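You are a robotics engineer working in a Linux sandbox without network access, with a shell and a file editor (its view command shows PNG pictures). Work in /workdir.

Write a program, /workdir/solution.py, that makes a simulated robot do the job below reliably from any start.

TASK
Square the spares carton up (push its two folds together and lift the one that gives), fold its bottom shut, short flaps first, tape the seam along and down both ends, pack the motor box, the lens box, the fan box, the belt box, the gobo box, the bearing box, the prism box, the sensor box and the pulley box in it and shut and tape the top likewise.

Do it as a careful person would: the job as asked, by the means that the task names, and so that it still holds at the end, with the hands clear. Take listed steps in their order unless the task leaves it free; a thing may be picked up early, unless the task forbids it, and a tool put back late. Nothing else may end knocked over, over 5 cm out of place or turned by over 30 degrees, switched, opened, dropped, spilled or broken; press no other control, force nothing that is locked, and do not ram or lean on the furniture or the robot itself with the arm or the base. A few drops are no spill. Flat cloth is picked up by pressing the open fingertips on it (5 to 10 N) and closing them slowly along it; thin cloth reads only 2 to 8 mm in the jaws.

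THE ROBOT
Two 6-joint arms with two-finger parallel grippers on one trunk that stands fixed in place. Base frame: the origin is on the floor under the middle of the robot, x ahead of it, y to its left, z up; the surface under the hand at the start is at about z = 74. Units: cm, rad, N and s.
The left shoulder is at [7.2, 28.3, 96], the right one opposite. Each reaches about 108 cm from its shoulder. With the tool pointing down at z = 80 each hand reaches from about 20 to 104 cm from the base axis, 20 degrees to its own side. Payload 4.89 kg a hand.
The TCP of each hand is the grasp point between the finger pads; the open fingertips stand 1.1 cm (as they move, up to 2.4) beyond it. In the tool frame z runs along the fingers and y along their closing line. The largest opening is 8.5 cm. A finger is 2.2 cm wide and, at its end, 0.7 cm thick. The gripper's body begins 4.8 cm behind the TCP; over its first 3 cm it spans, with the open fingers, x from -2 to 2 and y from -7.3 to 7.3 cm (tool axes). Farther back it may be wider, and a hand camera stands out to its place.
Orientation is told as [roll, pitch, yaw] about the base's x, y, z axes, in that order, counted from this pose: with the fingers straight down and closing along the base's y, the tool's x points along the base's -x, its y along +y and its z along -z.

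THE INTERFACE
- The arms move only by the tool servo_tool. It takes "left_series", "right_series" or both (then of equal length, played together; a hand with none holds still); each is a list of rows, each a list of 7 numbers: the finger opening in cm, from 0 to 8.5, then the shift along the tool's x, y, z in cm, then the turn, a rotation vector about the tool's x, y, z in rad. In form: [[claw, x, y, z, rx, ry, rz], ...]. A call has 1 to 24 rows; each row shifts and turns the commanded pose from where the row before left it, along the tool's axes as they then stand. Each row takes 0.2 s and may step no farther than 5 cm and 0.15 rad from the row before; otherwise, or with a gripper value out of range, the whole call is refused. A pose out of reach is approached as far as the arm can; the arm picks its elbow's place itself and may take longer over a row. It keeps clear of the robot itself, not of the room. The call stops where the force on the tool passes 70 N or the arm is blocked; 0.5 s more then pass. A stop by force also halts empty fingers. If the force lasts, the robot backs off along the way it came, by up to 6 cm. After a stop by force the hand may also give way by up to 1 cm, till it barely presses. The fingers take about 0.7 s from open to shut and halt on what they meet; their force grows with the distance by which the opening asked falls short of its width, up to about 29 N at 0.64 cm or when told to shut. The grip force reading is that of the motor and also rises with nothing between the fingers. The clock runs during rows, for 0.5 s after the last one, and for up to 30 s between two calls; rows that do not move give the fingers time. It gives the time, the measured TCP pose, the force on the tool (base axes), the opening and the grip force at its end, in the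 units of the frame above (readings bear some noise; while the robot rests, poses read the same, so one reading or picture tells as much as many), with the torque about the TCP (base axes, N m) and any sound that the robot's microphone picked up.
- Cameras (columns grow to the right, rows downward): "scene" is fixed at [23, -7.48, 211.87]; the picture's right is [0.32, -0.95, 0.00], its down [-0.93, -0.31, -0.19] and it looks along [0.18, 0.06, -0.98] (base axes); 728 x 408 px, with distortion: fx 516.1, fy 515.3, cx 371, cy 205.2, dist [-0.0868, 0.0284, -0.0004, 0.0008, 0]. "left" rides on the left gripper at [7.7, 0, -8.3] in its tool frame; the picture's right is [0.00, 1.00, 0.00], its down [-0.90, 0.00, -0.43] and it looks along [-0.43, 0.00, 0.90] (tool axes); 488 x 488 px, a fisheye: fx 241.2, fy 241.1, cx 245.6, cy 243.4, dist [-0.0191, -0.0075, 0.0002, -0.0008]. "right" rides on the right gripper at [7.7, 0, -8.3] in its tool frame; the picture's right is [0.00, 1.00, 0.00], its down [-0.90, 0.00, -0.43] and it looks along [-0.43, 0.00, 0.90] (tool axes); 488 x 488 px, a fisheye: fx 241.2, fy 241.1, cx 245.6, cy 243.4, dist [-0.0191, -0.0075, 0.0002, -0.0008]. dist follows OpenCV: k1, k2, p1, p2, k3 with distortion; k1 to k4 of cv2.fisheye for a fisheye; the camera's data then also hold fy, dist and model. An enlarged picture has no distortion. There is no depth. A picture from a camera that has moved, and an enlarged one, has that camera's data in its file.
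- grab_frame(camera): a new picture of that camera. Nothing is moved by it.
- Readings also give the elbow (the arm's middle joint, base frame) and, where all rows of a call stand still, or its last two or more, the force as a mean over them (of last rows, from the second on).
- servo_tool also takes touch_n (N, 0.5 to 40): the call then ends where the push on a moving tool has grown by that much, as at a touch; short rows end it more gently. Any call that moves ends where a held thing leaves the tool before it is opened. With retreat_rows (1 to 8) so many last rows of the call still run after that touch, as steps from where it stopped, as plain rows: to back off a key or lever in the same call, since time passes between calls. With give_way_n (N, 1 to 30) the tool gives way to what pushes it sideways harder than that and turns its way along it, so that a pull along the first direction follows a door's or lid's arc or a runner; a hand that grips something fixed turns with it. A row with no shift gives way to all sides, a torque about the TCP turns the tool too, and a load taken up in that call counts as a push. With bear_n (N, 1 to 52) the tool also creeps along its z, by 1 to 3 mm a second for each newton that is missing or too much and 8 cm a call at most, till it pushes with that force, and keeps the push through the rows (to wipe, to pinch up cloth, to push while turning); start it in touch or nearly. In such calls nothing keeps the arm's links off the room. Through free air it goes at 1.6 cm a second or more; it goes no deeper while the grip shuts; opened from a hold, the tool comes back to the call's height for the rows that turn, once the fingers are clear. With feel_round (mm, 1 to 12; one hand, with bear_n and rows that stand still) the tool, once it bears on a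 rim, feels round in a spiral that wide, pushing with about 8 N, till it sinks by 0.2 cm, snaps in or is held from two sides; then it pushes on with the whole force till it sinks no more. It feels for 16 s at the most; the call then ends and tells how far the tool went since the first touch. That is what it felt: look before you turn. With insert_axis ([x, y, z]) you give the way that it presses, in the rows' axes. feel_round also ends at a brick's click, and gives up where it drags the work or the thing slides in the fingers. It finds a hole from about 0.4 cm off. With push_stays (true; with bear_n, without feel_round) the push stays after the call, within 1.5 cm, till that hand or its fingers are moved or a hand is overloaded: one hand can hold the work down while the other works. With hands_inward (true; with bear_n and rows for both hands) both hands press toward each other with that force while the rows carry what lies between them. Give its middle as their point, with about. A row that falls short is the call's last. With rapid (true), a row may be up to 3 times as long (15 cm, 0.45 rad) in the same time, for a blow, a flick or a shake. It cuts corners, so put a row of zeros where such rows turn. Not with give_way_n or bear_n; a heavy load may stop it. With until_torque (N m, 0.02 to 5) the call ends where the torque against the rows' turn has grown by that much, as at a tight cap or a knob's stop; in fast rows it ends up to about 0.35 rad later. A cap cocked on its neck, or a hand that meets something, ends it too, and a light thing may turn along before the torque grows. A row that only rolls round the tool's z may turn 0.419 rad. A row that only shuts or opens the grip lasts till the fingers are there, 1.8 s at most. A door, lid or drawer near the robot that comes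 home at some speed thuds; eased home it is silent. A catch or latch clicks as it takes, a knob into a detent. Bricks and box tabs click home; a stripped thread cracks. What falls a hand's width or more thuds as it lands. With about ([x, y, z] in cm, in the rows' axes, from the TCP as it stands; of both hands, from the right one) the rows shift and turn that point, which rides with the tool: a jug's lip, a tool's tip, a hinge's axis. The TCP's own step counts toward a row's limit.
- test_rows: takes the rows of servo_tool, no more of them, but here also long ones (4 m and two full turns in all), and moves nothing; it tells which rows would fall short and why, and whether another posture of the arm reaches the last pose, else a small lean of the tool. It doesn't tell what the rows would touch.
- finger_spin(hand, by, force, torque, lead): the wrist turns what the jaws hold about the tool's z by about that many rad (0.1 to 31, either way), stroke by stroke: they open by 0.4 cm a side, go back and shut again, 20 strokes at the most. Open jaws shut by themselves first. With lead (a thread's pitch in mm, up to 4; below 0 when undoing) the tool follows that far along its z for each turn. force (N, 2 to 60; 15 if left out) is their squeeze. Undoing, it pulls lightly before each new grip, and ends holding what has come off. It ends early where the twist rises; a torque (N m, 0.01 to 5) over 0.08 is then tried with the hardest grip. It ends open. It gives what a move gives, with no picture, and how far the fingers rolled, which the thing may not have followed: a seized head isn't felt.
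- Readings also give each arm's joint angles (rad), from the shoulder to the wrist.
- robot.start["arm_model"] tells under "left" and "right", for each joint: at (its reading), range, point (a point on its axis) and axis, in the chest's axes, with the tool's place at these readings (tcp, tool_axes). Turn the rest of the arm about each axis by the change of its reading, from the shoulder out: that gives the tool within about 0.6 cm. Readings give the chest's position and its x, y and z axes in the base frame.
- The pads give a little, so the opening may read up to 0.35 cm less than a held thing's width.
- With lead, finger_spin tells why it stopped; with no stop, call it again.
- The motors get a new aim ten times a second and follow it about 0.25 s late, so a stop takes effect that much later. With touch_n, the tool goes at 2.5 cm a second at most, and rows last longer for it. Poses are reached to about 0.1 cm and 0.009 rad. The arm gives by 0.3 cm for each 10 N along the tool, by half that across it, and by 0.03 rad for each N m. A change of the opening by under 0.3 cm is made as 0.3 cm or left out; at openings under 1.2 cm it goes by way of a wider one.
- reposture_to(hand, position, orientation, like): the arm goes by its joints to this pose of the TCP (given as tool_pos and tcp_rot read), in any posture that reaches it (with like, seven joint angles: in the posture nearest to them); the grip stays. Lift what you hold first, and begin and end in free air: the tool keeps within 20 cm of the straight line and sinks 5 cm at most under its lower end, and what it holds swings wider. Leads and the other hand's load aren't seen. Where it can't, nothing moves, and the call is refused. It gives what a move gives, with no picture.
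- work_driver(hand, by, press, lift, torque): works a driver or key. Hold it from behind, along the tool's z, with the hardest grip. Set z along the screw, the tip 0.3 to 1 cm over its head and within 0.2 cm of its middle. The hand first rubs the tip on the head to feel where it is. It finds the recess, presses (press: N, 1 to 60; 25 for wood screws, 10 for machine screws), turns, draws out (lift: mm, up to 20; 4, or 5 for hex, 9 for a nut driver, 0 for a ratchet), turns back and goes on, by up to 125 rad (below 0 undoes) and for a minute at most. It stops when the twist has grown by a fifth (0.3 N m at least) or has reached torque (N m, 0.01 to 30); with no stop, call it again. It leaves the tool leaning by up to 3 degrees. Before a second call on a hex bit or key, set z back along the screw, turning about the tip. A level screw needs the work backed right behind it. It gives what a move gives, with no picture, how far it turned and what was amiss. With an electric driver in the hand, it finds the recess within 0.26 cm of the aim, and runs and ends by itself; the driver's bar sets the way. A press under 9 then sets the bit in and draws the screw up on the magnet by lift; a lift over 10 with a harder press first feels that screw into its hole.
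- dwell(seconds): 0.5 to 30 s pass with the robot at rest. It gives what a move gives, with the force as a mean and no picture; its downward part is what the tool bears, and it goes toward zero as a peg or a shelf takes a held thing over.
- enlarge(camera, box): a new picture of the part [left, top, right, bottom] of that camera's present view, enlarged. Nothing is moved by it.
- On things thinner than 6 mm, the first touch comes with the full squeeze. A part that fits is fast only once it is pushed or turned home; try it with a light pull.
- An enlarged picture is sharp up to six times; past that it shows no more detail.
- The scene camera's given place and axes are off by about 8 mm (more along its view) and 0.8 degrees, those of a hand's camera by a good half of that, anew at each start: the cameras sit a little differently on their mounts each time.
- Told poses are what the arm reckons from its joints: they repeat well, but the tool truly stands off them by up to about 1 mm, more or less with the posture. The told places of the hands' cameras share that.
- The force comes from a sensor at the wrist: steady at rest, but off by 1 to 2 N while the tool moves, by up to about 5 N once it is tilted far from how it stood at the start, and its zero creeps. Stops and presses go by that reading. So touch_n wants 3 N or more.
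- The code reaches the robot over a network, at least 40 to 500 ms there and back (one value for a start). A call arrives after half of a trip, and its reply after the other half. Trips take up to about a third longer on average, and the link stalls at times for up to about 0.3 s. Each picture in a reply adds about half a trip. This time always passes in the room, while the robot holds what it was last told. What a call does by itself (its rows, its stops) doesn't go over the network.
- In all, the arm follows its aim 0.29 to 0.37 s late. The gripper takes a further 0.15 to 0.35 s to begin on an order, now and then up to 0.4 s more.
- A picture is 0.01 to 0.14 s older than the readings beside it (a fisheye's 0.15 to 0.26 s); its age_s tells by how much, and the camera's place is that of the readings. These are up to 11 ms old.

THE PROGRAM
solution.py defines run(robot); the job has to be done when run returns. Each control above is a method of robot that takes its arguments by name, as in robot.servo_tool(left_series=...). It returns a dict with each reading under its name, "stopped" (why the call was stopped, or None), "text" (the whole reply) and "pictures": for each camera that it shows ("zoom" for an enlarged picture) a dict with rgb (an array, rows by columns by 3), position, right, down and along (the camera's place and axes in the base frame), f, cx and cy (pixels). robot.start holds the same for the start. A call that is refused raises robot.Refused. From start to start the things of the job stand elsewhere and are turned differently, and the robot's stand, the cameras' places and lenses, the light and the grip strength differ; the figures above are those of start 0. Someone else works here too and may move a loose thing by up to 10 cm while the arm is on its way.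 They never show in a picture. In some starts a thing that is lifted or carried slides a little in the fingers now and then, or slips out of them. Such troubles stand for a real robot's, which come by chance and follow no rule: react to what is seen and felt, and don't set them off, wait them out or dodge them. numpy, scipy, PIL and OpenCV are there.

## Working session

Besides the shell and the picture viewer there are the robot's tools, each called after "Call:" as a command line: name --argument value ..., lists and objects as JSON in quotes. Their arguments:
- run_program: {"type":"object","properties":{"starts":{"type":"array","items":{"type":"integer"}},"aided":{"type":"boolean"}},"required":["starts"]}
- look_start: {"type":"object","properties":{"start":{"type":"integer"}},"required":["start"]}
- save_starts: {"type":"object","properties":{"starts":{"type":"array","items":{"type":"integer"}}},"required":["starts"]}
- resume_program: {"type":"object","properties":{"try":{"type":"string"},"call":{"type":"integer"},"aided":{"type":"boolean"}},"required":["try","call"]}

Start 0 reads:
time: 0.0
left_tool_pos: [65.73, 33.88, 100.16]
left_tcp_rot: [0.0, 0.0, 0.0]
left_wrist_force: [0.0, 0.0, 0.0]
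left_ft_torque: [0.0, 0.0, 0.0]
left_finger_gap: 8.53
left_grasp_force: 0.1
left_joint angles: [-0.089, 0.276, 0.0, 1.62, 1.897, 1.571, -0.089]
left_elbow: [17.59, 42.31, 136.92]
right_tool_pos: [66.49, -19.67, 99.96]
right_tcp_rot: [0.0, 0.0, 0.0]
right_wrist_force: [0.0, 0.0, 0.0]
right_ft_torque: [0.0, 0.0, 0.0]
right_finger_gap: 8.53
right_grasp_force: 0.1
right_joint angles: [0.145, 0.375, 0.0, 1.491, 1.864, 1.571, 0.145]
right_elbow: [21.3, -39.1, 135.48]
chest position: [0.01, 0.01, 96.01]
chest axes: [[1.0, 0.0, 0.0], [0.0, 1.0, 0.0], [0.0, 0.0, 1.0]]
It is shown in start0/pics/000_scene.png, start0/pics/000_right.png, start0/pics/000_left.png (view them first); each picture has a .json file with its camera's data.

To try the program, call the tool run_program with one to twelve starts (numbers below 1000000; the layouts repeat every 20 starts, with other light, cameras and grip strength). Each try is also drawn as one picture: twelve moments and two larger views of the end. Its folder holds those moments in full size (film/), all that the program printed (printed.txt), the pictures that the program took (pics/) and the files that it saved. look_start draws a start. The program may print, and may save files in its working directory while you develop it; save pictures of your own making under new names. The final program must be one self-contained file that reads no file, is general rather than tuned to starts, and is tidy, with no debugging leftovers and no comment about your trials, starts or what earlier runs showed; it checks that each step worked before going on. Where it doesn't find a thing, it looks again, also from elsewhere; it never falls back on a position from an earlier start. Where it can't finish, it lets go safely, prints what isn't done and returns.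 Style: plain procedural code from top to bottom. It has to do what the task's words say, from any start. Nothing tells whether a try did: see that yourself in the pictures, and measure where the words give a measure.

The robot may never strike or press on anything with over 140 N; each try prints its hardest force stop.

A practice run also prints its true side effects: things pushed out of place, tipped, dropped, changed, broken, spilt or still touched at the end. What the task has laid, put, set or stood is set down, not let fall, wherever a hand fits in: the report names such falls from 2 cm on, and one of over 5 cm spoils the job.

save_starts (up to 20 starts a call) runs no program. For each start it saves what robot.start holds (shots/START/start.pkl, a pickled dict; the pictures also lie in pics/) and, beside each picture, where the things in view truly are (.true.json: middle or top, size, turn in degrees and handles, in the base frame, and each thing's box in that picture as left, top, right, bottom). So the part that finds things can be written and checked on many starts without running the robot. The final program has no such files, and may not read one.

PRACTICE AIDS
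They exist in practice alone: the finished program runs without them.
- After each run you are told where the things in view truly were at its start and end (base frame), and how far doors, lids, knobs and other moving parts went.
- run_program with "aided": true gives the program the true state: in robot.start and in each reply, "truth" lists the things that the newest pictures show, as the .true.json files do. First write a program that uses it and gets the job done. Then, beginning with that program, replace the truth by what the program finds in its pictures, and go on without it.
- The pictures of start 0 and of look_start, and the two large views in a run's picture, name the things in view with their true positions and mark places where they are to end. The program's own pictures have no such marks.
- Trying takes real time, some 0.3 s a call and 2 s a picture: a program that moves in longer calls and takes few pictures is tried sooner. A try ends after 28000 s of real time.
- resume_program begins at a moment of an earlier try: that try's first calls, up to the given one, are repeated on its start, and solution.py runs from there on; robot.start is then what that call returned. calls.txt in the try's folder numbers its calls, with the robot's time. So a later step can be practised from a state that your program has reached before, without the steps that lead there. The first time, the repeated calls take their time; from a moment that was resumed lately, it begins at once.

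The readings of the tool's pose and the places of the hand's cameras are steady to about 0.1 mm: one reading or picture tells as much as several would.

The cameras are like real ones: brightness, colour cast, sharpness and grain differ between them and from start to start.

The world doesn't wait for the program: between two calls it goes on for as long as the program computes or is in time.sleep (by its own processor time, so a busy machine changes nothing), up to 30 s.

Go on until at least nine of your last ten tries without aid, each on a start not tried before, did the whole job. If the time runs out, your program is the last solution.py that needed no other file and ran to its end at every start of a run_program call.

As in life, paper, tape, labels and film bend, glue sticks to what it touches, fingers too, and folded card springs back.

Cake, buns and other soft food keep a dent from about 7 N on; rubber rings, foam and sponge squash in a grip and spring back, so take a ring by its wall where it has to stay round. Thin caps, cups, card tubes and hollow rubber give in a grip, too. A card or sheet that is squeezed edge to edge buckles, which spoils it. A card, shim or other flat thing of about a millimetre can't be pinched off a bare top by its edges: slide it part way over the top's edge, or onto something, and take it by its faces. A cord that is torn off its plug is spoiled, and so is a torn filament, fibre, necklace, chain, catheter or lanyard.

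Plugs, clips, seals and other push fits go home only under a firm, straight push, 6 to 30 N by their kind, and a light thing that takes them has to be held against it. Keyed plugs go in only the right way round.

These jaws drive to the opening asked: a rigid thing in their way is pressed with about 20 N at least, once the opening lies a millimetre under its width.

```bash
cd /workdir; ls -laR . | head -50; nproc; free -g; python3 -c "import numpy, scipy, cv2, PIL; print(numpy.__version__, scipy.__version__, cv2.__version__)"; cat start0/pics/*.json
```

```text
.:
total 16
drwxr-xr-x  4 agent agent 4096 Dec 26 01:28 .
drwxr-xr-x 22 root  root  4096 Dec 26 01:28 ..
drwxr-xr-x  2 agent agent 4096 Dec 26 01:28 pics
drwxr-xr-x  3 agent agent 4096 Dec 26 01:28 start0

./pics:
total 8
drwxr-xr-x 2 agent agent 4096 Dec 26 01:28 .
drwxr-xr-x 4 agent agent 4096 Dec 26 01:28 ..

./start0:
total 12
drwxr-xr-x 3 agent agent 4096 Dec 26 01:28 .
drwxr-xr-x 4 agent agent 4096 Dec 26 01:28 ..
drwxr-xr-x 2 agent agent 4096 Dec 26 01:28 pics

./start0/pics:
total 1092
drwxr-xr-x 2 agent agent   4096 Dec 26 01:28 .
drwxr-xr-x 3 agent agent   4096 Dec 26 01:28 ..
-rw-r--r-- 1 agent agent    268 Jan  1  1970 000_left.json
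-rw-r--r-- 1 agent agent 322287 Jan  1  1970 000_left.png
-rw-r--r-- 1 agent agent    271 Jan  1  1970 000_right.json
-rw-r--r-- 1 agent agent 289401 Jan  1  1970 000_right.png
-rw-r--r-- 1 agent agent    271 Jan  1  1970 000_scene.json
-rw-r--r-- 1 agent agent 480756 Jan  1  1970 000_scene.png
2
               total        used        free      shared  buff/cache   available
Mem:               3           0           3           0           0           3
Swap:              0           0           0
2.3.5 1.16.1 4.12.0
{"position": [58.0, 33.96, 108.41], "right": [-0.0004, 1.0, -0.0], "down": [0.9025, 0.0003, 0.4308], "along": [0.4308, 0.0001, -0.9025], "f": 241.2, "cx": 245.6, "cy": 243.4, "fy": 241.1, "dist": [-0.0191, -0.0075, 0.0002, -0.0008], "model": "fisheye", "age_s": 0.193}{"position": [58.73, -19.74, 108.31], "right": [0.0005, 1.0, -0.0], "down": [0.9025, -0.0004, 0.4305], "along": [0.4305, -0.0003, -0.9025], "f": 241.2, "cx": 245.6, "cy": 243.4, "fy": 241.1, "dist": [-0.0191, -0.0075, 0.0002, -0.0008], "model": "fisheye", "age_s": 0.197}{"position": [23.0, -7.48, 211.87], "right": [0.3166, -0.9486, 0.0], "down": [-0.9308, -0.3106, -0.1928], "along": [0.1829, 0.061, -0.9812], "f": 516.1, "cx": 371.0, "cy": 205.2, "fy": 515.3, "dist": [-0.0868, 0.0284, -0.0004, 0.0008, 0], "model": "radial", "age_s": 0.1}
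```

View /workdir/start0/pics/000_scene.png

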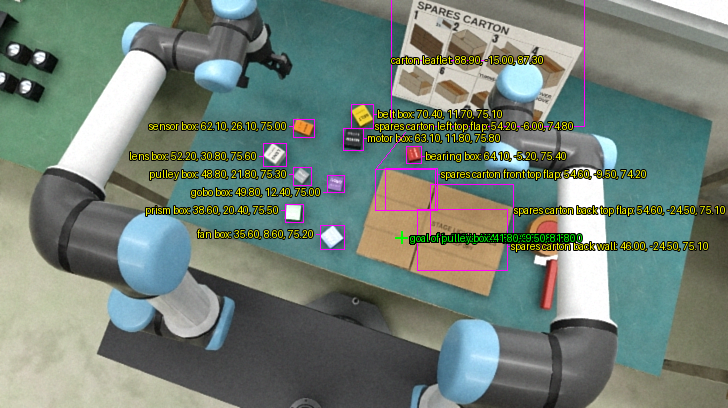

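View /workdir/start0/pics/000_right.png

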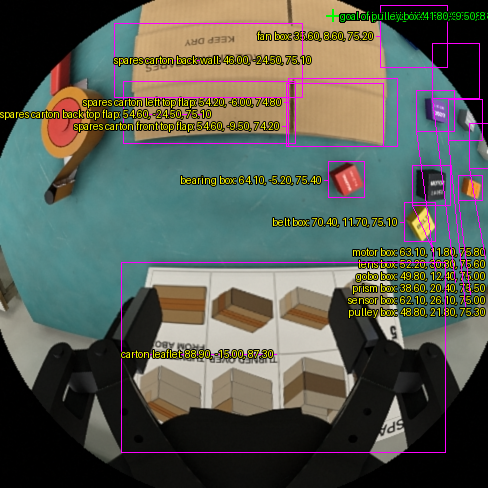

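View /workdir/start0/pics/000_left.png

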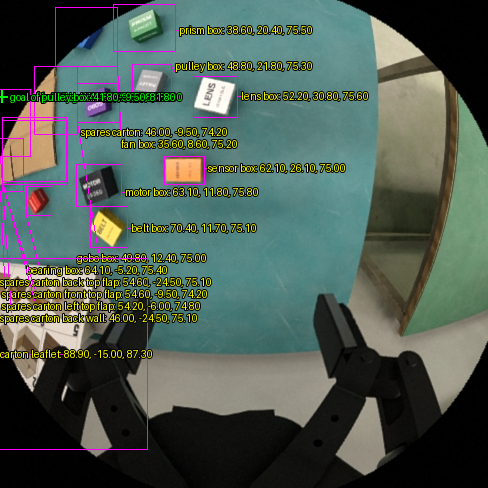

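Call:
save_starts --starts '[0,1,2,3,4,5,6,7,8,9,10,11,12,13,14,15,16,17,18,19]'

```text
shots/0: start.pkl, pics/000_scene.true.json, pics/000_right.true.json, pics/000_left.true.json
shots/1: start.pkl, pics/000_scene.true.json, pics/000_right.true.json, pics/000_left.true.json
shots/2: start.pkl, pics/000_scene.true.json, pics/000_right.true.json, pics/000_left.true.json
shots/3: start.pkl, pics/000_scene.true.json, pics/000_right.true.json, pics/000_left.true.json
shots/4: start.pkl, pics/000_scene.true.json, pics/000_right.true.json, pics/000_left.true.json
shots/5: start.pkl, pics/000_scene.true.json, pics/000_right.true.json, pics/000_left.true.json
shots/6: start.pkl, pics/000_scene.true.json, pics/000_right.true.json, pics/000_left.true.json
shots/7: start.pkl, pics/000_scene.true.json, pics/000_right.true.json, pics/000_left.true.json
shots/8: start.pkl, pics/000_scene.true.json, pics/000_right.true.json, pics/000_left.true.json
shots/9: start.pkl, pics/000_scene.true.json, pics/000_right.true.json, pics/000_left.true.json
shots/10: start.pkl, pics/000_scene.true.json, pics/000_right.true.json, pics/000_left.true.json
shots/11: start.pkl, pics/000_scene.true.json, pics/000_right.true.json, pics/000_left.true.json
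shots/12: start.pkl, pics/000_scene.true.json, pics/000_right.true.json, pics/000_left.true.json
shots/13: start.pkl, pics/000_scene.true.json, pics/000_right.true.json, pics/000_left.true.json
shots/14: start.pkl, pics/000_scene.true.json, pics/000_right.true.json, pics/000_left.true.json
shots/15: start.pkl, pics/000_scene.true.json, pics/000_right.true.json, pics/000_left.true.json
shots/16: start.pkl, pics/000_scene.true.json, pics/000_right.true.json, pics/000_left.true.json
shots/17: start.pkl, pics/000_scene.true.json, pics/000_right.true.json, pics/000_left.true.json
shots/18: start.pkl, pics/000_scene.true.json, pics/000_right.true.json, pics/000_left.true.json
shots/19: start.pkl, pics/000_scene.true.json, pics/000_right.true.json, pics/000_left.true.json
```

```bash
cd /workdir; ls -R shots/0; cat shots/0/pics/000_scene.true.json; python3 -c "
import pickle
s=pickle.load(open('shots/0/start.pkl','rb'))
for k,v in s.items():
    if k=='pictures':
        for c,p in v.items(): print(c,{kk:(vv if kk!='rgb' else vv.shape) for kk,vv in p.items()})
    else: print(k,':',v)
"
```

```text
shots/0:
pics
start.pkl

shots/0/pics:
000_left.json
000_left.png
000_left.true.json
000_right.json
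000_right.png
000_right.true.json
000_scene.json
000_scene.png
000_scene.true.json
{"time_s": 0.0, "things": [{"name": "spares carton", "centre": [46.0, -9.5, 74.2], "size": [22.0, 9.6, 0.4], "yaw": -90.0, "tilt": 0, "foot_top_z": [74.0, 74.3]}, {"name": "motor box", "centre": [63.1, 11.8, 75.8], "size": [4.6, 4.6, 3.6], "yaw": 100.0, "tilt": 0, "foot_top_z": [74.0, 77.6], "box": [343, 128, 363, 150]}, {"name": "spares carton inside", "top": [41.8, -9.5, 81.8], "size": [20.8, 13.8], "yaw": -90.0}, {"name": "lens box", "centre": [52.2, 30.8, 75.6], "size": [4.2, 4.2, 3.2], "yaw": 163.0, "tilt": 0, "foot_top_z": [74.0, 77.2], "box": [263, 143, 286, 166]}, {"name": "fan box", "centre": [35.6, 8.6, 75.2], "size": [4.5, 4.5, 2.4], "yaw": 57.0, "tilt": 0, "foot_top_z": [74.0, 76.4], "box": [320, 225, 344, 249]}, {"name": "belt box", "centre": [70.4, 11.7, 75.1], "size": [4.0, 5.2, 2.2], "yaw": 138.0, "tilt": 0, "foot_top_z": [74.0, 76.2], "box": [351, 104, 373, 128]}, {"name": "gobo box", "centre": [49.8, 12.4, 75.0], "size": [3.8, 3.8, 2.0], "yaw": -85.0, "tilt": 0, "foot_top_z": [74.0, 76.0], "box": [327, 175, 344, 192]}, {"name": "bearing box", "centre": [64.1, -5.2, 75.4], "size": [3.4, 3.4, 2.8], "yaw": -148.0, "tilt": 0, "foot_top_z": [74.0, 76.8], "box": [406, 146, 421, 163]}, {"name": "prism box", "centre": [38.6, 20.4, 75.5], "size": [4.0, 4.0, 3.0], "yaw": 104.0, "tilt": 0, "foot_top_z": [74.0, 77.0], "box": [285, 204, 303, 222]}, {"name": "sensor box", "centre": [62.1, 26.1, 75.0], "size": [3.2, 5.0, 2.0], "yaw": 176.0, "tilt": 0, "foot_top_z": [74.0, 76.0], "box": [293, 119, 314, 137]}, {"name": "pulley box", "centre": [48.8, 21.8, 75.3], "size": [3.2, 3.2, 2.6], "yaw": -110.0, "tilt": 0, "foot_top_z": [74.0, 76.6], "box": [293, 167, 311, 185]}, {"name": "spares carton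 back top flap", "centre": [54.6, -24.5, 75.1], "handles": [[57.6, -24.5, 75.1]], "moves": "turns", "axis": [0.0, 1.0, 0.0], "pivot": [50.8, -24.5, 75.1], "now": 0.0, "shut_open": [90.0, 0.0], "box": [430, 184, 513, 235]}, {"name": "carton leaflet", "centre": [88.9, -15.0, 87.3], "size": [42.0, 19.3, 26.5], "yaw": -90.0, "tilt": 0, "foot_top_z": [74.0, 100.5], "box": [391, -4, 584, 126]}, {"name": "spares carton front top flap", "centre": [54.6, -9.5, 74.2], "handles": [[57.6, -9.5, 74.2]], "moves": "turns", "axis": [0.0, -1.0, 0.0], "pivot": [50.8, -9.5, 74.2], "now": 0.0, "shut_open": [90.0, 0.0], "box": [385, 168, 437, 210]}, {"name": "spares carton left top flap", "centre": [54.2, -6.0, 74.8], "handles": [[57.2, -6.0, 74.8]], "moves": "turns", "axis": [0.0, 1.0, -0.03], "pivot": [50.4, -6.0, 74.8], "now": 0.0, "shut_open": [90.0, 0.0], "box": [375, 169, 435, 210]}, {"name": "spares carton back wall", "centre": [46.0, -24.5, 75.1], "moves": "turns", "axis": [-1.0, 0.0, 0.0], "pivot": [46.0, -35.5, 74.9], "now": 178.0, "shut_open": [90.0, 0.0], "box": [417, 209, 507, 270]}]}stopped : None
text : time: 0.0
left_tool_pos: [65.73, 33.88, 100.16]
left_tcp_rot: [0.0, 0.0, 0.0]
left_wrist_force: [0.0, 0.0, 0.0]
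left_ft_torque: [0.0, 0.0, 0.0]
left_finger_gap: 8.53
left_grasp_force: 0.1
left_joint angles: [-0.089, 0.276, 0.0, 1.62, 1.897, 1.571, -0.089]
left_elbow: [17.59, 42.31, 136.92]
right_tool_pos: [66.49, -19.67, 99.96]
right_tcp_rot: [0.0, 0.0, 0.0]
right_wrist_force: [0.0, 0.0, 0.0]
right_ft_torque: [0.0, 0.0, 0.0]
right_finger_gap: 8.53
right_grasp_force: 0.1
right_joint angles: [0.145, 0.375, 0.0, 1.491, 1.864, 1.571, 0.145]
right_elbow: [21.3, -39.1, 135.48]
chest position: [0.01, 0.01, 96.01]
chest axes: [[1.0, 0.0, 0.0], [0.0, 1.0, 0.0], [0.0, 0.0, 1.0]]
time : 0.0
left_tool_pos : [65.73, 33.88, 100.16]
left_tcp_rot : [0.0, 0.0, 0.0]
left_wrist_force : [0.0, 0.0, 0.0]
left_ft_torque : [0.0, 0.0, 0.0]
left_finger_gap : 8.53
left_grasp_force : 0.1
left_joint angles : [-0.089, 0.276, 0.0, 1.62, 1.897, 1.571, -0.089]
left_elbow : [17.59, 42.31, 136.92]
right_tool_pos : [66.49, -19.67, 99.96]
right_tcp_rot : [0.0, 0.0, 0.0]
right_wrist_force : [0.0, 0.0, 0.0]
right_ft_torque : [0.0, 0.0, 0.0]
right_finger_gap : 8.53
right_grasp_force : 0.1
right_joint angles : [0.145, 0.375, 0.0, 1.491, 1.864, 1.571, 0.145]
right_elbow : [21.3, -39.1, 135.48]
chest position : [0.01, 0.01, 96.01]
chest axes : [[1.0, 0.0, 0.0], [0.0, 1.0, 0.0], [0.0, 0.0, 1.0]]
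scene {'position': array([ 23.  ,  -7.48, 211.87]), 'right': array([ 0.3166, -0.9486,  0.    ]), 'down': array([-0.9308, -0.3106, -0.1928]), 'along': array([ 0.1829,  0.061 , -0.9812]), 'f': 516.1, 'cx': 371.0, 'cy': 205.2, 'fy': 515.3, 'dist': array([-0.0868,  0.0284, -0.0004,  0.0008,  0.    ]), 'model': 'radial', 'age_s': 0.1, 'rgb': (408, 728, 3)}
right {'position': array([ 58.73, -19.74, 108.31]), 'right': array([ 5.e-04,  1.e+00, -0.e+00]), 'down': array([ 9.025e-01, -4.000e-04,  4.305e-01]), 'along': array([ 4.305e-01, -3.000e-04, -9.025e-01]), 'f': 241.2, 'cx': 245.6, 'cy': 243.4, 'fy': 241.1, 'dist': array([-0.0191, -0.0075,  0.0002, -0.0008]), 'model': 'fisheye', 'age_s': 0.197, 'rgb': (488, 488, 3)}
left {'position': array([ 58.  ,  33.96, 108.41]), 'right': array([-4.e-04,  1.e+00, -0.e+00]), 'down': array([9.025e-01, 3.000e-04, 4.308e-01]), 'along': array([ 4.308e-01,  1.000e-04, -9.025e-01]), 'f': 241.2, 'cx': 245.6, 'cy': 243.4, 'fy': 241.1, 'dist': array([-0.0191, -0.0075,  0.0002, -0.0008]), 'model': 'fisheye', 'age_s': 0.193, 'rgb': (488, 488, 3)}
arm_model : {'left': {'at': [-0.08919, 0.27629, 0.0, 1.61984, 1.89665, 1.5708, -0.08831], 'range': [[-2.96706, 2.96706], [-1.65806, 1.95477], [0.0, 0.0], [0.03491, 2.86234], [-1.15192, 4.76475], [-2.96706, 2.96706], [-3.05433, 3.05433]], 'point': [[6.0, 42.0, 0.0], [7.23, 28.25, 0.0], [7.23, 28.25, 0.0], [17.61, 42.34, 40.89], [54.61, 45.65, 28.36], [55.74, 33.0, 28.36], [65.7, 33.89, 18.36]], 'axis': [[0.0, 0.0, -1.0], [-0.0891, 0.996, 0.0], [0.0, 0.0, 0.0], [-0.0891, 0.996, 0.0], [0.0891, -0.996, 0.0], [0.996, 0.0891, 0.0005], [-0.0005, -0.0001, 1.0]], 'slides': [False, False, False, False, False, False, False], 'tcp': [65.71, 33.89, 4.16], 'tool_axes': [[-1.0, -0.0009, -0.0005], [-0.0009, 1.0, 0.0001], [0.0005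, 0.0001, -1.0]]}, 'right': {'at': [0.14434, 0.3749, 0.0, 1.48999, 1.86488, 1.57062, 0.14416], 'range': [[-2.96706, 2.96706], [-1.65806, 1.95477], [0.0, 0.0], [0.03491, 2.86234], [-1.15192, 4.76475], [-2.96706, 2.96706], [-3.05433, 3.05433]], 'point': [[6.0, -42.0, 0.0], [4.02, -28.34, 0.0], [4.02, -28.34, 0.0], [21.3, -39.07, 39.55], [58.43, -33.67, 28.18], [56.6, -21.11, 28.18], [66.5, -19.67, 18.18]], 'axis': [[0.0, 0.0, 1.0], [-0.1438, 0.9896, 0.0], [0.0, 0.0, 0.0], [-0.1438, 0.9896, 0.0], [0.1438, -0.9896, 0.0], [-0.9896, -0.1438, 0.0001], [-0.0001, 0.0001, -1.0]], 'slides': [False, False, False, False, False, False, False], 'tcp': [66.5, -19.67, 3.98], 'tool_axes': [[-1.0, -0.0001, 0.0001], [-0.0001, 1.0, 0.0001], [-0.0001, 0.0001, -1.0]]}}
```

```bash
cd /workdir; cat > /tmp/ls.py <<'E'
import json,pickle
for s in range(20):
    T={}
    for c in ['scene','left','right']:
        for t in json.load(open(f'shots/{s}/pics/000_{c}.true.json'))['things']:
            T[t['name']]=t
    st=pickle.load(open(f'shots/{s}/start.pkl','rb'))
    print('=====',s, st['left_tool_pos'],st['right_tool_pos'],st['chest position'], st['pictures']['scene']['position'])
    for n,t in T.items():
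        print('  ',n,{k:v for k,v in t.items() if k not in('name','box','handles','moves','shut_open','tilt')})
E
python3 /tmp/ls.py | head -120
```

```text
===== 0 [65.73, 33.88, 100.16] [66.49, -19.67, 99.96] [0.01, 0.01, 96.01] [ 23.    -7.48 211.87]
   spares carton {'centre': [46.0, -9.5, 74.2], 'size': [22.0, 9.6, 0.4], 'yaw': -90.0, 'foot_top_z': [74.0, 74.3]}
   motor box {'centre': [63.1, 11.8, 75.8], 'size': [4.6, 4.6, 3.6], 'yaw': 100.0, 'foot_top_z': [74.0, 77.6]}
   spares carton inside {'top': [41.8, -9.5, 81.8], 'size': [20.8, 13.8], 'yaw': -90.0}
   lens box {'centre': [52.2, 30.8, 75.6], 'size': [4.2, 4.2, 3.2], 'yaw': 163.0, 'foot_top_z': [74.0, 77.2]}
   fan box {'centre': [35.6, 8.6, 75.2], 'size': [4.5, 4.5, 2.4], 'yaw': 57.0, 'foot_top_z': [74.0, 76.4]}
   belt box {'centre': [70.4, 11.7, 75.1], 'size': [4.0, 5.2, 2.2], 'yaw': 138.0, 'foot_top_z': [74.0, 76.2]}
   gobo box {'centre': [49.8, 12.4, 75.0], 'size': [3.8, 3.8, 2.0], 'yaw': -85.0, 'foot_top_z': [74.0, 76.0]}
   bearing box {'centre': [64.1, -5.2, 75.4], 'size': [3.4, 3.4, 2.8], 'yaw': -148.0, 'foot_top_z': [74.0, 76.8]}
   prism box {'centre': [38.6, 20.4, 75.5], 'size': [4.0, 4.0, 3.0], 'yaw': 104.0, 'foot_top_z': [74.0, 77.0]}
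   sensor box {'centre': [62.1, 26.1, 75.0], 'size': [3.2, 5.0, 2.0], 'yaw': 176.0, 'foot_top_z': [74.0, 76.0]}
   pulley box {'centre': [48.8, 21.8, 75.3], 'size': [3.2, 3.2, 2.6], 'yaw': -110.0, 'foot_top_z': [74.0, 76.6]}
   spares carton back top flap {'centre': [54.6, -24.5, 75.1], 'axis': [0.0, 1.0, 0.0], 'pivot': [50.8, -24.5, 75.1], 'now': 0.0}
   carton leaflet {'centre': [88.9, -15.0, 87.3], 'size': [42.0, 19.3, 26.5], 'yaw': -90.0, 'foot_top_z': [74.0, 100.5]}
   spares carton front top flap {'centre': [54.6, -9.5, 74.2], 'axis': [0.0, -1.0, 0.0], 'pivot': [50.8, -9.5, 74.2], 'now': 0.0}
   spares carton left top flap {'centre': [54.2, -6.0, 74.8], 'axis': [0.0, 1.0, -0.03], 'pivot': [50.4, -6.0, 74.8], 'now': 0.0}
   spares carton back wall {'centre': [46.0, -24.5, 75.1], 'axis': [-1.0, 0.0, 0.0], 'pivot': [46.0, -35.5, 74.9], 'now': 178.0}
===== 1 [63.05, 8.59, 102.16] [47.6, -41.4, 100.32] [-0.01, -0.02, 96.01] [  2.22  -3.58 176.73]
   spares carton {'centre': [33.5, -19.1, 74.2], 'size': [22.0, 9.6, 0.4], 'yaw': -72.0, 'foot_top_z': [74.0, 74.3]}
   motor box {'centre': [63.7, 5.4, 75.8], 'size': [4.6, 4.6, 3.6], 'yaw': 55.0, 'foot_top_z': [74.0, 77.6]}
   spares carton inside {'top': [29.5, -20.4, 81.8], 'size': [20.8, 13.8], 'yaw': -72.0}
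   lens box {'centre': [42.8, 3.0, 75.6], 'size': [4.2, 4.2, 3.2], 'yaw': -18.0, 'foot_top_z': [74.0, 77.2]}
   fan box {'centre': [60.6, 13.6, 75.2], 'size': [4.5, 4.5, 2.4], 'yaw': 136.0, 'foot_top_z': [74.0, 76.4]}
   belt box {'centre': [36.9, 10.7, 75.1], 'size': [4.0, 5.2, 2.2], 'yaw': 36.0, 'foot_top_z': [74.0, 76.2]}
   gobo box {'centre': [57.6, -7.7, 75.0], 'size': [3.8, 3.8, 2.0], 'yaw': -5.0, 'foot_top_z': [74.0, 76.0]}
   bearing box {'centre': [49.2, 9.8, 75.4], 'size': [3.4, 3.4, 2.8], 'yaw': -174.0, 'foot_top_z': [74.0, 76.8]}
   prism box {'centre': [49.7, 19.6, 75.5], 'size': [4.0, 4.0, 3.0], 'yaw': 31.0, 'foot_top_z': [74.0, 77.0]}
   sensor box {'centre': [52.4, -19.4, 75.0], 'size': [3.2, 5.0, 2.0], 'yaw': 177.0, 'foot_top_z': [74.0, 76.0]}
   pulley box {'centre': [47.1, -4.0, 75.3], 'size': [3.2, 3.2, 2.6], 'yaw': -54.0, 'foot_top_z': [74.0, 76.6]}
   spares carton back top flap {'centre': [46.4, -30.7, 75.1], 'axis': [-0.31, 0.95, 0.0], 'pivot': [42.8, -31.8, 75.1], 'now': 0.0}
   spares carton back wall {'centre': [38.2, -33.4, 75.1], 'axis': [-0.95, -0.31, 0.0], 'pivot': [41.7, -43.8, 74.9], 'now': 178.0}
   spares carton back bottom flap {'centre': [30.0, -36.1, 75.1], 'axis': [0.31, -0.95, 0.0], 'pivot': [33.6, -34.9, 75.1], 'now': 0.0}
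   red tape gun {'centre': [44.4, -62.5, 76.9], 'size': [30.7, 12.5, 5.8], 'yaw': -15.0, 'foot_top_z': [74.0, 79.8]}
   spares carton front top flap {'centre': [41.7, -16.4, 74.2], 'axis': [0.31, -0.95, 0.0], 'pivot': [38.1, -17.6, 74.2], 'now': 0.0}
===== 2 [62.78, 27.85, 104.38] [54.7, -22.98, 106.7] [0.01, 0.01, 96.01] [ 29.03   9.22 176.68]
   spares carton {'centre': [52.3, -21.5, 74.2], 'size': [22.0, 9.6, 0.4], 'yaw': -83.0, 'foot_top_z': [74.0, 74.3]}
   motor box {'centre': [70.0, 3.0, 75.8], 'size': [4.6, 4.6, 3.6], 'yaw': 0.0, 'foot_top_z': [74.0, 77.6]}
   spares carton inside {'top': [48.1, -22.0, 81.8], 'size': [20.8, 13.8], 'yaw': -83.0}
   lens box {'centre': [78.8, 9.7, 75.6], 'size': [4.2, 4.2, 3.2], 'yaw': 93.0, 'foot_top_z': [74.0, 77.2]}
   fan box {'centre': [46.1, 18.0, 75.2], 'size': [4.5, 4.5, 2.4], 'yaw': -71.0, 'foot_top_z': [74.0, 76.4]}
   belt box {'centre': [55.7, 12.4, 75.1], 'size': [4.0, 5.2, 2.2], 'yaw': 49.0, 'foot_top_z': [74.0, 76.2]}
   gobo box {'centre': [62.3, 25.5, 75.0], 'size': [3.8, 3.8, 2.0], 'yaw': 76.0, 'foot_top_z': [74.0, 76.0]}
   bearing box {'centre': [80.1, -0.8, 75.4], 'size': [3.4, 3.4, 2.8], 'yaw': -131.0, 'foot_top_z': [74.0, 76.8]}
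   prism box {'centre': [54.9, 22.0, 75.5], 'size': [4.0, 4.0, 3.0], 'yaw': 81.0, 'foot_top_z': [74.0, 77.0]}
   sensor box {'centre': [41.7, -2.6, 75.0], 'size': [3.2, 5.0, 2.0], 'yaw': -108.0, 'foot_top_z': [74.0, 76.0]}
   pulley box {'centre': [51.1, 0.7, 75.3], 'size': [3.2, 3.2, 2.6], 'yaw': -124.0, 'foot_top_z': [74.0, 76.6]}
   spares carton left wall {'centre': [51.9, -18.0, 74.8], 'axis': [-0.99, -0.12, 0.0], 'pivot': [52.8, -25.5, 74.9], 'now': 2.0}
   spares carton left top flap {'centre': [60.1, -17.0, 74.8], 'axis': [-0.12, 0.99, -0.03], 'pivot': [56.3, -17.5, 74.8], 'now': 0.0}
   spares carton front top flap {'centre': [60.9, -20.5, 74.2], 'axis': [0.12, -0.99, 0.0], 'pivot': [57.1, -20.9, 74.2], 'now': 0.0}
   spares carton left bottom flap {'centre': [43.7, -19.0, 74.8], 'axis': [0.12, -0.99, 0.03], 'pivot': [47.5, -18.6, 74.8], 'now': 0.0}
   spares carton front bottom flap {'centre': [43.7, -22.6, 74.2], 'axis': [-0.12, 0.99, 0.0], 'pivot': [47.5, -22.1, 74.2], 'now': 0.0}
===== 3 [55.26, 9.31, 100.14] [57.07, -34.23, 103.39] [0.0, -0.02, 96.01] [ 24.04 -18.33 177.56]
   spares carton {'centre': [50.0, -22.2, 74.2], 'size': [22.0, 9.6, 0.4], 'yaw': -72.0, 'foot_top_z': [74.0, 74.3]}
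   motor box {'centre': [56.9, 13.8, 75.8], 'size': [4.6, 4.6, 3.6], 'yaw': -168.0, 'foot_top_z': [74.0, 77.6]}
   spares carton inside {'top': [46.0, -23.6, 81.8], 'size': [20.8, 13.8], 'yaw': -72.0}
   lens box {'centre': [43.0, 15.8, 75.6], 'size': [4.2, 4.2, 3.2], 'yaw': 17.0, 'foot_top_z': [74.0, 77.2]}
   fan box {'centre': [67.1, -15.1, 75.2], 'size': [4.5, 4.5, 2.4], 'yaw': 47.0, 'foot_top_z': [74.0, 76.4]}
   belt box {'centre': [71.0, -6.6, 75.1], 'size': [4.0, 5.2, 2.2], 'yaw': -129.0, 'foot_top_z': [74.0, 76.2]}
   gobo box {'centre': [41.1, 5.8, 75.0], 'size': [3.8, 3.8, 2.0], 'yaw': 103.0, 'foot_top_z': [74.0, 76.0]}
   bearing box {'centre': [55.0, -3.4, 75.4], 'size': [3.4, 3.4, 2.8], 'yaw': 86.0, 'foot_top_z': [74.0, 76.8]}
   prism box {'centre': [65.4, 8.4, 75.5], 'size': [4.0, 4.0, 3.0], 'yaw': 27.0, 'foot_top_z': [74.0, 77.0]}
   sensor box {'centre': [41.5, -2.2, 75.0], 'size': [3.2, 5.0, 2.0], 'yaw': -95.0, 'foot_top_z': [74.0, 76.0]}
   pulley box {'centre': [49.7, 8.3, 75.3], 'size': [3.2, 3.2, 2.6], 'yaw': 84.0, 'foot_top_z': [74.0, 76.6]}
   spares carton back wall {'centre': [54.8, -36.4, 75.1], 'axis': [-0.95, -0.32, 0.0], 'pivot': [58.2, -46.9, 74.9], 'now': 178.0}
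   spares carton back top flap {'centre': [62.9, -33.7, 75.1], 'axis': [-0.32, 0.95, 0.0], 'pivot': [59.3, -34.9, 75.1], 'now': 0.0}
   spares carton back bottom flap {'centre': [46.6, -39.2, 75.1], 'axis': [0.32, -0.95, 0.0], 'pivot': [50.2, -38.0, 75.1], 'now': 0.0}
   spares carton front top flap {'centre': [58.2, -19.5, 74.2], 'axis': [0.32, -0.95, 0.0], 'pivot': [54.6, -20.7, 74.2], 'now': 0.0}
   red tape gun {'centre': [56.6, -55.0, 76.9], 'size': [30.7, 12.5, 5.8], 'yaw': 7.0, 'foot_top_z': [74.0, 79.8]}
===== 4 [65.12, 26.53, 103.58] [53.21, -17.64, 106.66] [-0.0, -0.01, 96.01] [ 24.67  22.   173.35]
   spares carton {'centre': [47.3, -12.9, 74.2], 'size': [22.0, 9.6, 0.4], 'yaw': -54.0, 'foot_top_z': [74.0, 74.3]}
   motor box {'centre': [64.8, 5.4, 75.8], 'size': [4.6, 4.6, 3.6], 'yaw': 167.0, 'foot_top_z': [74.0, 77.6]}
   spares carton inside {'top': [44.0, -15.4, 81.8], 'size': [20.8, 13.8], 'yaw': -54.0}
   lens box {'centre': [59.9, 19.5, 75.6], 'size': [4.2, 4.2, 3.2], 'yaw': 146.0, 'foot_top_z': [74.0, 77.2]}
   fan box {'centre': [78.7, 20.0, 75.2], 'size': [4.5, 4.5, 2.4], 'yaw': 9.0, 'foot_top_z': [74.0, 76.4]}
   belt box {'centre': [69.6, -3.3, 75.1], 'size': [4.0, 5.2, 2.2], 'yaw': -30.0, 'foot_top_z': [74.0, 76.2]}
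   gobo box {'centre': [55.3, 6.9, 75.0], 'size': [3.8, 3.8, 2.0], 'yaw': -56.0, 'foot_top_z': [74.0, 76.0]}
   bearing box {'centre': [54.5, 35.9, 75.4], 'size': [3.4, 3.4, 2.8], 'yaw': -169.0, 'foot_top_z': [74.0, 76.8]}
   prism box {'centre': [37.5, 11.8, 75.5], 'size': [4.0, 4.0, 3.0], 'yaw': 49.0, 'foot_top_z': [74.0, 77.0]}
   sensor box {'centre': [68.3, 22.5, 75.0], 'size': [3.2, 5.0, 2.0], 'yaw': 178.0, 'foot_top_z': [74.0, 76.0]}
   pulley box {'centre': [44.0, 19.6, 75.3], 'size': [3.2, 3.2, 2.6], 'yaw': 67.0, 'foot_top_z': [74.0, 76.6]}
   spares carton back wall {'centre': [56.2, -25.0, 75.1], 'axis': [-0.8, -0.59, 0.0], 'pivot': [62.8, -33.8, 74.9], 'now': 178.0}
   spares carton back top flap {'centre': [63.2, -19.8, 75.1], 'axis': [-0.59, 0.8, 0.0], 'pivot': [60.1, -22.1, 75.1], 'now': 0.0}
   spares carton left wall {'centre': [45.3, -10.1, 74.8], 'axis': [-0.8, -0.59, 0.0], 'pivot': [49.7, -16.1, 74.9], 'now': 2.0}
   spares carton front top flap {'centre': [54.3, -7.8, 74.2], 'axis': [0.59, -0.8, 0.0], 'pivot': [51.2, -10.0, 74.2], 'now': 0.0}
   spares carton back bottom flap {'centre': [49.3, -30.1, 75.1], 'axis': [0.59, -0.8, 0.0], 'pivot': [52.4, -27.8, 75.1], 'now': 0.0}
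===== 5 [54.25, 14.12, 105.53] [54.27, -46.23, 97.39] [-0.01, 0.0, 96.01] [ 30.33 -21.54 179.97]
   motor box {'centre': [59.2, 10.5, 75.8], 'size': [4.6, 4.6, 3.6], 'yaw': 4.0, 'foot_top_z': [74.0, 77.6]}
   spares carton inside {'top': [44.8, -35.6, 81.8], 'size': [20.8, 13.8], 'yaw': 9.0}
   lens box {'centre': [49.5, 6.8, 75.6], 'size': [4.2, 4.2, 3.2], 'yaw': -4.0, 'foot_top_z': [74.0, 77.2]}
   fan box {'centre': [66.0, -7.9, 75.2], 'size': [4.5, 4.5, 2.4], 'yaw': -18.0, 'foot_top_z': [74.0, 76.4]}
   belt box {'centre': [53.0, -8.9, 75.1], 'size': [4.0, 5.2, 2.2], 'yaw': -25.0, 'foot_top_z': [74.0, 76.2]}
   gobo box {'centre': [71.1, 2.8, 75.0], 'size': [3.8, 3.8, 2.0], 'yaw': -24.0, 'foot_top_z': [74.0, 76.0]}
   bearing box {'centre': [67.1, 13.3, 75.4], 'size': [3.4, 3.4, 2.8], 'yaw': -52.0, 'foot_top_z': [74.0, 76.8]}
   prism box {'centre': [41.0, 10.9, 75.5], 'size': [4.0, 4.0, 3.0], 'yaw': 15.0, 'foot_top_z': [74.0, 77.0]}
   sensor box {'centre': [43.2, -7.3, 75.0], 'size': [3.2, 5.0, 2.0], 'yaw': -155.0, 'foot_top_z': [74.0, 76.0]}
   pulley box {'centre': [48.8, 17.4, 75.3], 'size': [3.2, 3.2, 2.6], 'yaw': -62.0, 'foot_top_z': [74.0, 76.6]}
   spares carton back bottom flap {'centre': [60.4, -37.6, 75.1], 'axis': [0.99, 0.16, 0.0], 'pivot': [59.7, -33.8, 75.1], 'now': 0.0}
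   spares carton front bottom flap {'centre': [45.5, -40.0, 74.2], 'axis': [-0.99, -0.16, 0.0], 'pivot': [44.9, -36.2, 74.2], 'now': 0.0}
   spares carton left bottom flap {'centre': [42.0, -40.2, 74.8], 'axis': [0.99, 0.16, 0.03], 'pivot': [41.4, -36.4, 74.8], 'now': 0.0}
   spares carton back wall {'centre': [59.0, -29.1, 75.1], 'axis': [0.16, -0.99, 0.0], 'pivot': [69.8, -27.4, 74.9], 'now': 178.0}
   red tape gun {'centre': [53.0, -66.6, 76.9], 'size': [30.7, 12.5, 5.8], 'yaw': -2.0, 'foot_top_z': [74.0, 79.8]}
   spares carton left wall {'centre': [40.7, -32.0, 74.8], 'axis': [0.16, -0.99, 0.0], 'pivot': [48.1, -30.8, 74.9], 'now': 2.0}
===== 6 [54.38, 13.54, 106.19] [56.09, -44.5, 105.86] [-0.0, 0.02, 95.99] [ 24.79 -30.88 174.47]
   spares carton {'centre': [53.3, -23.9, 74.2], 'size': [22.0, 9.6, 0.4], 'yaw': -100.0, 'foot_top_z': [74.0, 74.3]}
   motor box {'centre': [69.0, 19.9, 75.8], 'size': [4.6, 4.6, 3.6], 'yaw': 62.0, 'foot_top_z': [74.0, 77.6]}
   spares carton inside {'top': [49.1, -23.1, 81.8], 'size': [20.8, 13.8], 'yaw': -100.0}
   lens box {'centre': [71.2, -7.1, 75.6], 'size': [4.2, 4.2, 3.2], 'yaw': -11.0, 'foot_top_z': [74.0, 77.2]}
   fan box {'centre': [37.2, 12.9, 75.2], 'size': [4.5, 4.5, 2.4], 'yaw': -106.0, 'foot_top_z': [74.0, 76.4]}
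   belt box {'centre': [47.3, -5.1, 75.1], 'size': [4.0, 5.2, 2.2], 'yaw': -113.0, 'foot_top_z': [74.0, 76.2]}
   gobo box {'centre': [42.8, 5.1, 75.0], 'size': [3.8, 3.8, 2.0], 'yaw': -110.0, 'foot_top_z': [74.0, 76.0]}
   bearing box {'centre': [51.2, 11.5, 75.4], 'size': [3.4, 3.4, 2.8], 'yaw': -1.0, 'foot_top_z': [74.0, 76.8]}
   prism box {'centre': [73.2, 5.0, 75.5], 'size': [4.0, 4.0, 3.0], 'yaw': -143.0, 'foot_top_z': [74.0, 77.0]}
   sensor box {'centre': [62.7, 9.2, 75.0], 'size': [3.2, 5.0, 2.0], 'yaw': -107.0, 'foot_top_z': [74.0, 76.0]}
   pulley box {'centre': [55.3, -6.6, 75.3], 'size': [3.2, 3.2, 2.6], 'yaw': -88.0, 'foot_top_z': [74.0, 76.6]}
   spares carton back top flap {'centre': [59.1, -40.2, 75.1], 'axis': [0.18, 0.98, 0.0], 'pivot': [55.3, -39.5, 75.1], 'now': 0.0}
   spares carton back wall {'centre': [50.6, -38.6, 75.1], 'axis': [-0.98, 0.18, 0.0], 'pivot': [48.6, -49.5, 74.9], 'now': 178.0}
   spares carton back bottom flap {'centre': [42.1, -37.1, 75.1], 'axis': [-0.18, -0.98, 0.0], 'pivot': [45.8, -37.8, 75.1], 'now': 0.0}
   red tape gun {'centre': [63.8, -66.0, 76.9], 'size': [30.7, 12.5, 5.8], 'yaw': 17.0, 'foot_top_z': [74.0, 79.8]}
   spares carton front top flap {'centre': [61.7, -25.4, 74.2], 'axis': [-0.18, -0.98, 0.0], 'pivot': [58.0, -24.8, 74.2], 'now': 0.0}
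===== 7 [61.12, 35.2, 106.26] [54.78, -11.86, 107.2] [-0.01, 0.01, 96.01] [ 20.93  31.14 171.82]Traceback (most recent call last):
  File "/tmp/ls.py", line 10, in <module>
    print('  ',n,{k:v for k,v in t.items() if k not in('name','box','handles','moves','shut_open','tilt')})
    ~~~~~^^^^^^^^^^^^^^^^^^^^^^^^^^^^^^^^^^^^^^^^^^^^^^^^^^^^^^^^^^^^^^^^^^^^^^^^^^^^^^^^^^^^^^^^^^^^^^^^^^
BrokenPipeError: [Errno 32] Broken pipe
```

```bash
cd /workdir; python3 -c "
from PIL import Image
for k in range(5):
    W=Image.new('RGB',(728*2,408*2))
    for i in range(4):
        W.paste(Image.open(f'shots/{k*4+i}/pics/000_scene.png'),((i%2)*728,(i//2)*408))
    W.save(f'/tmp/m{k}.png')
"
```

```text
(no output)
```

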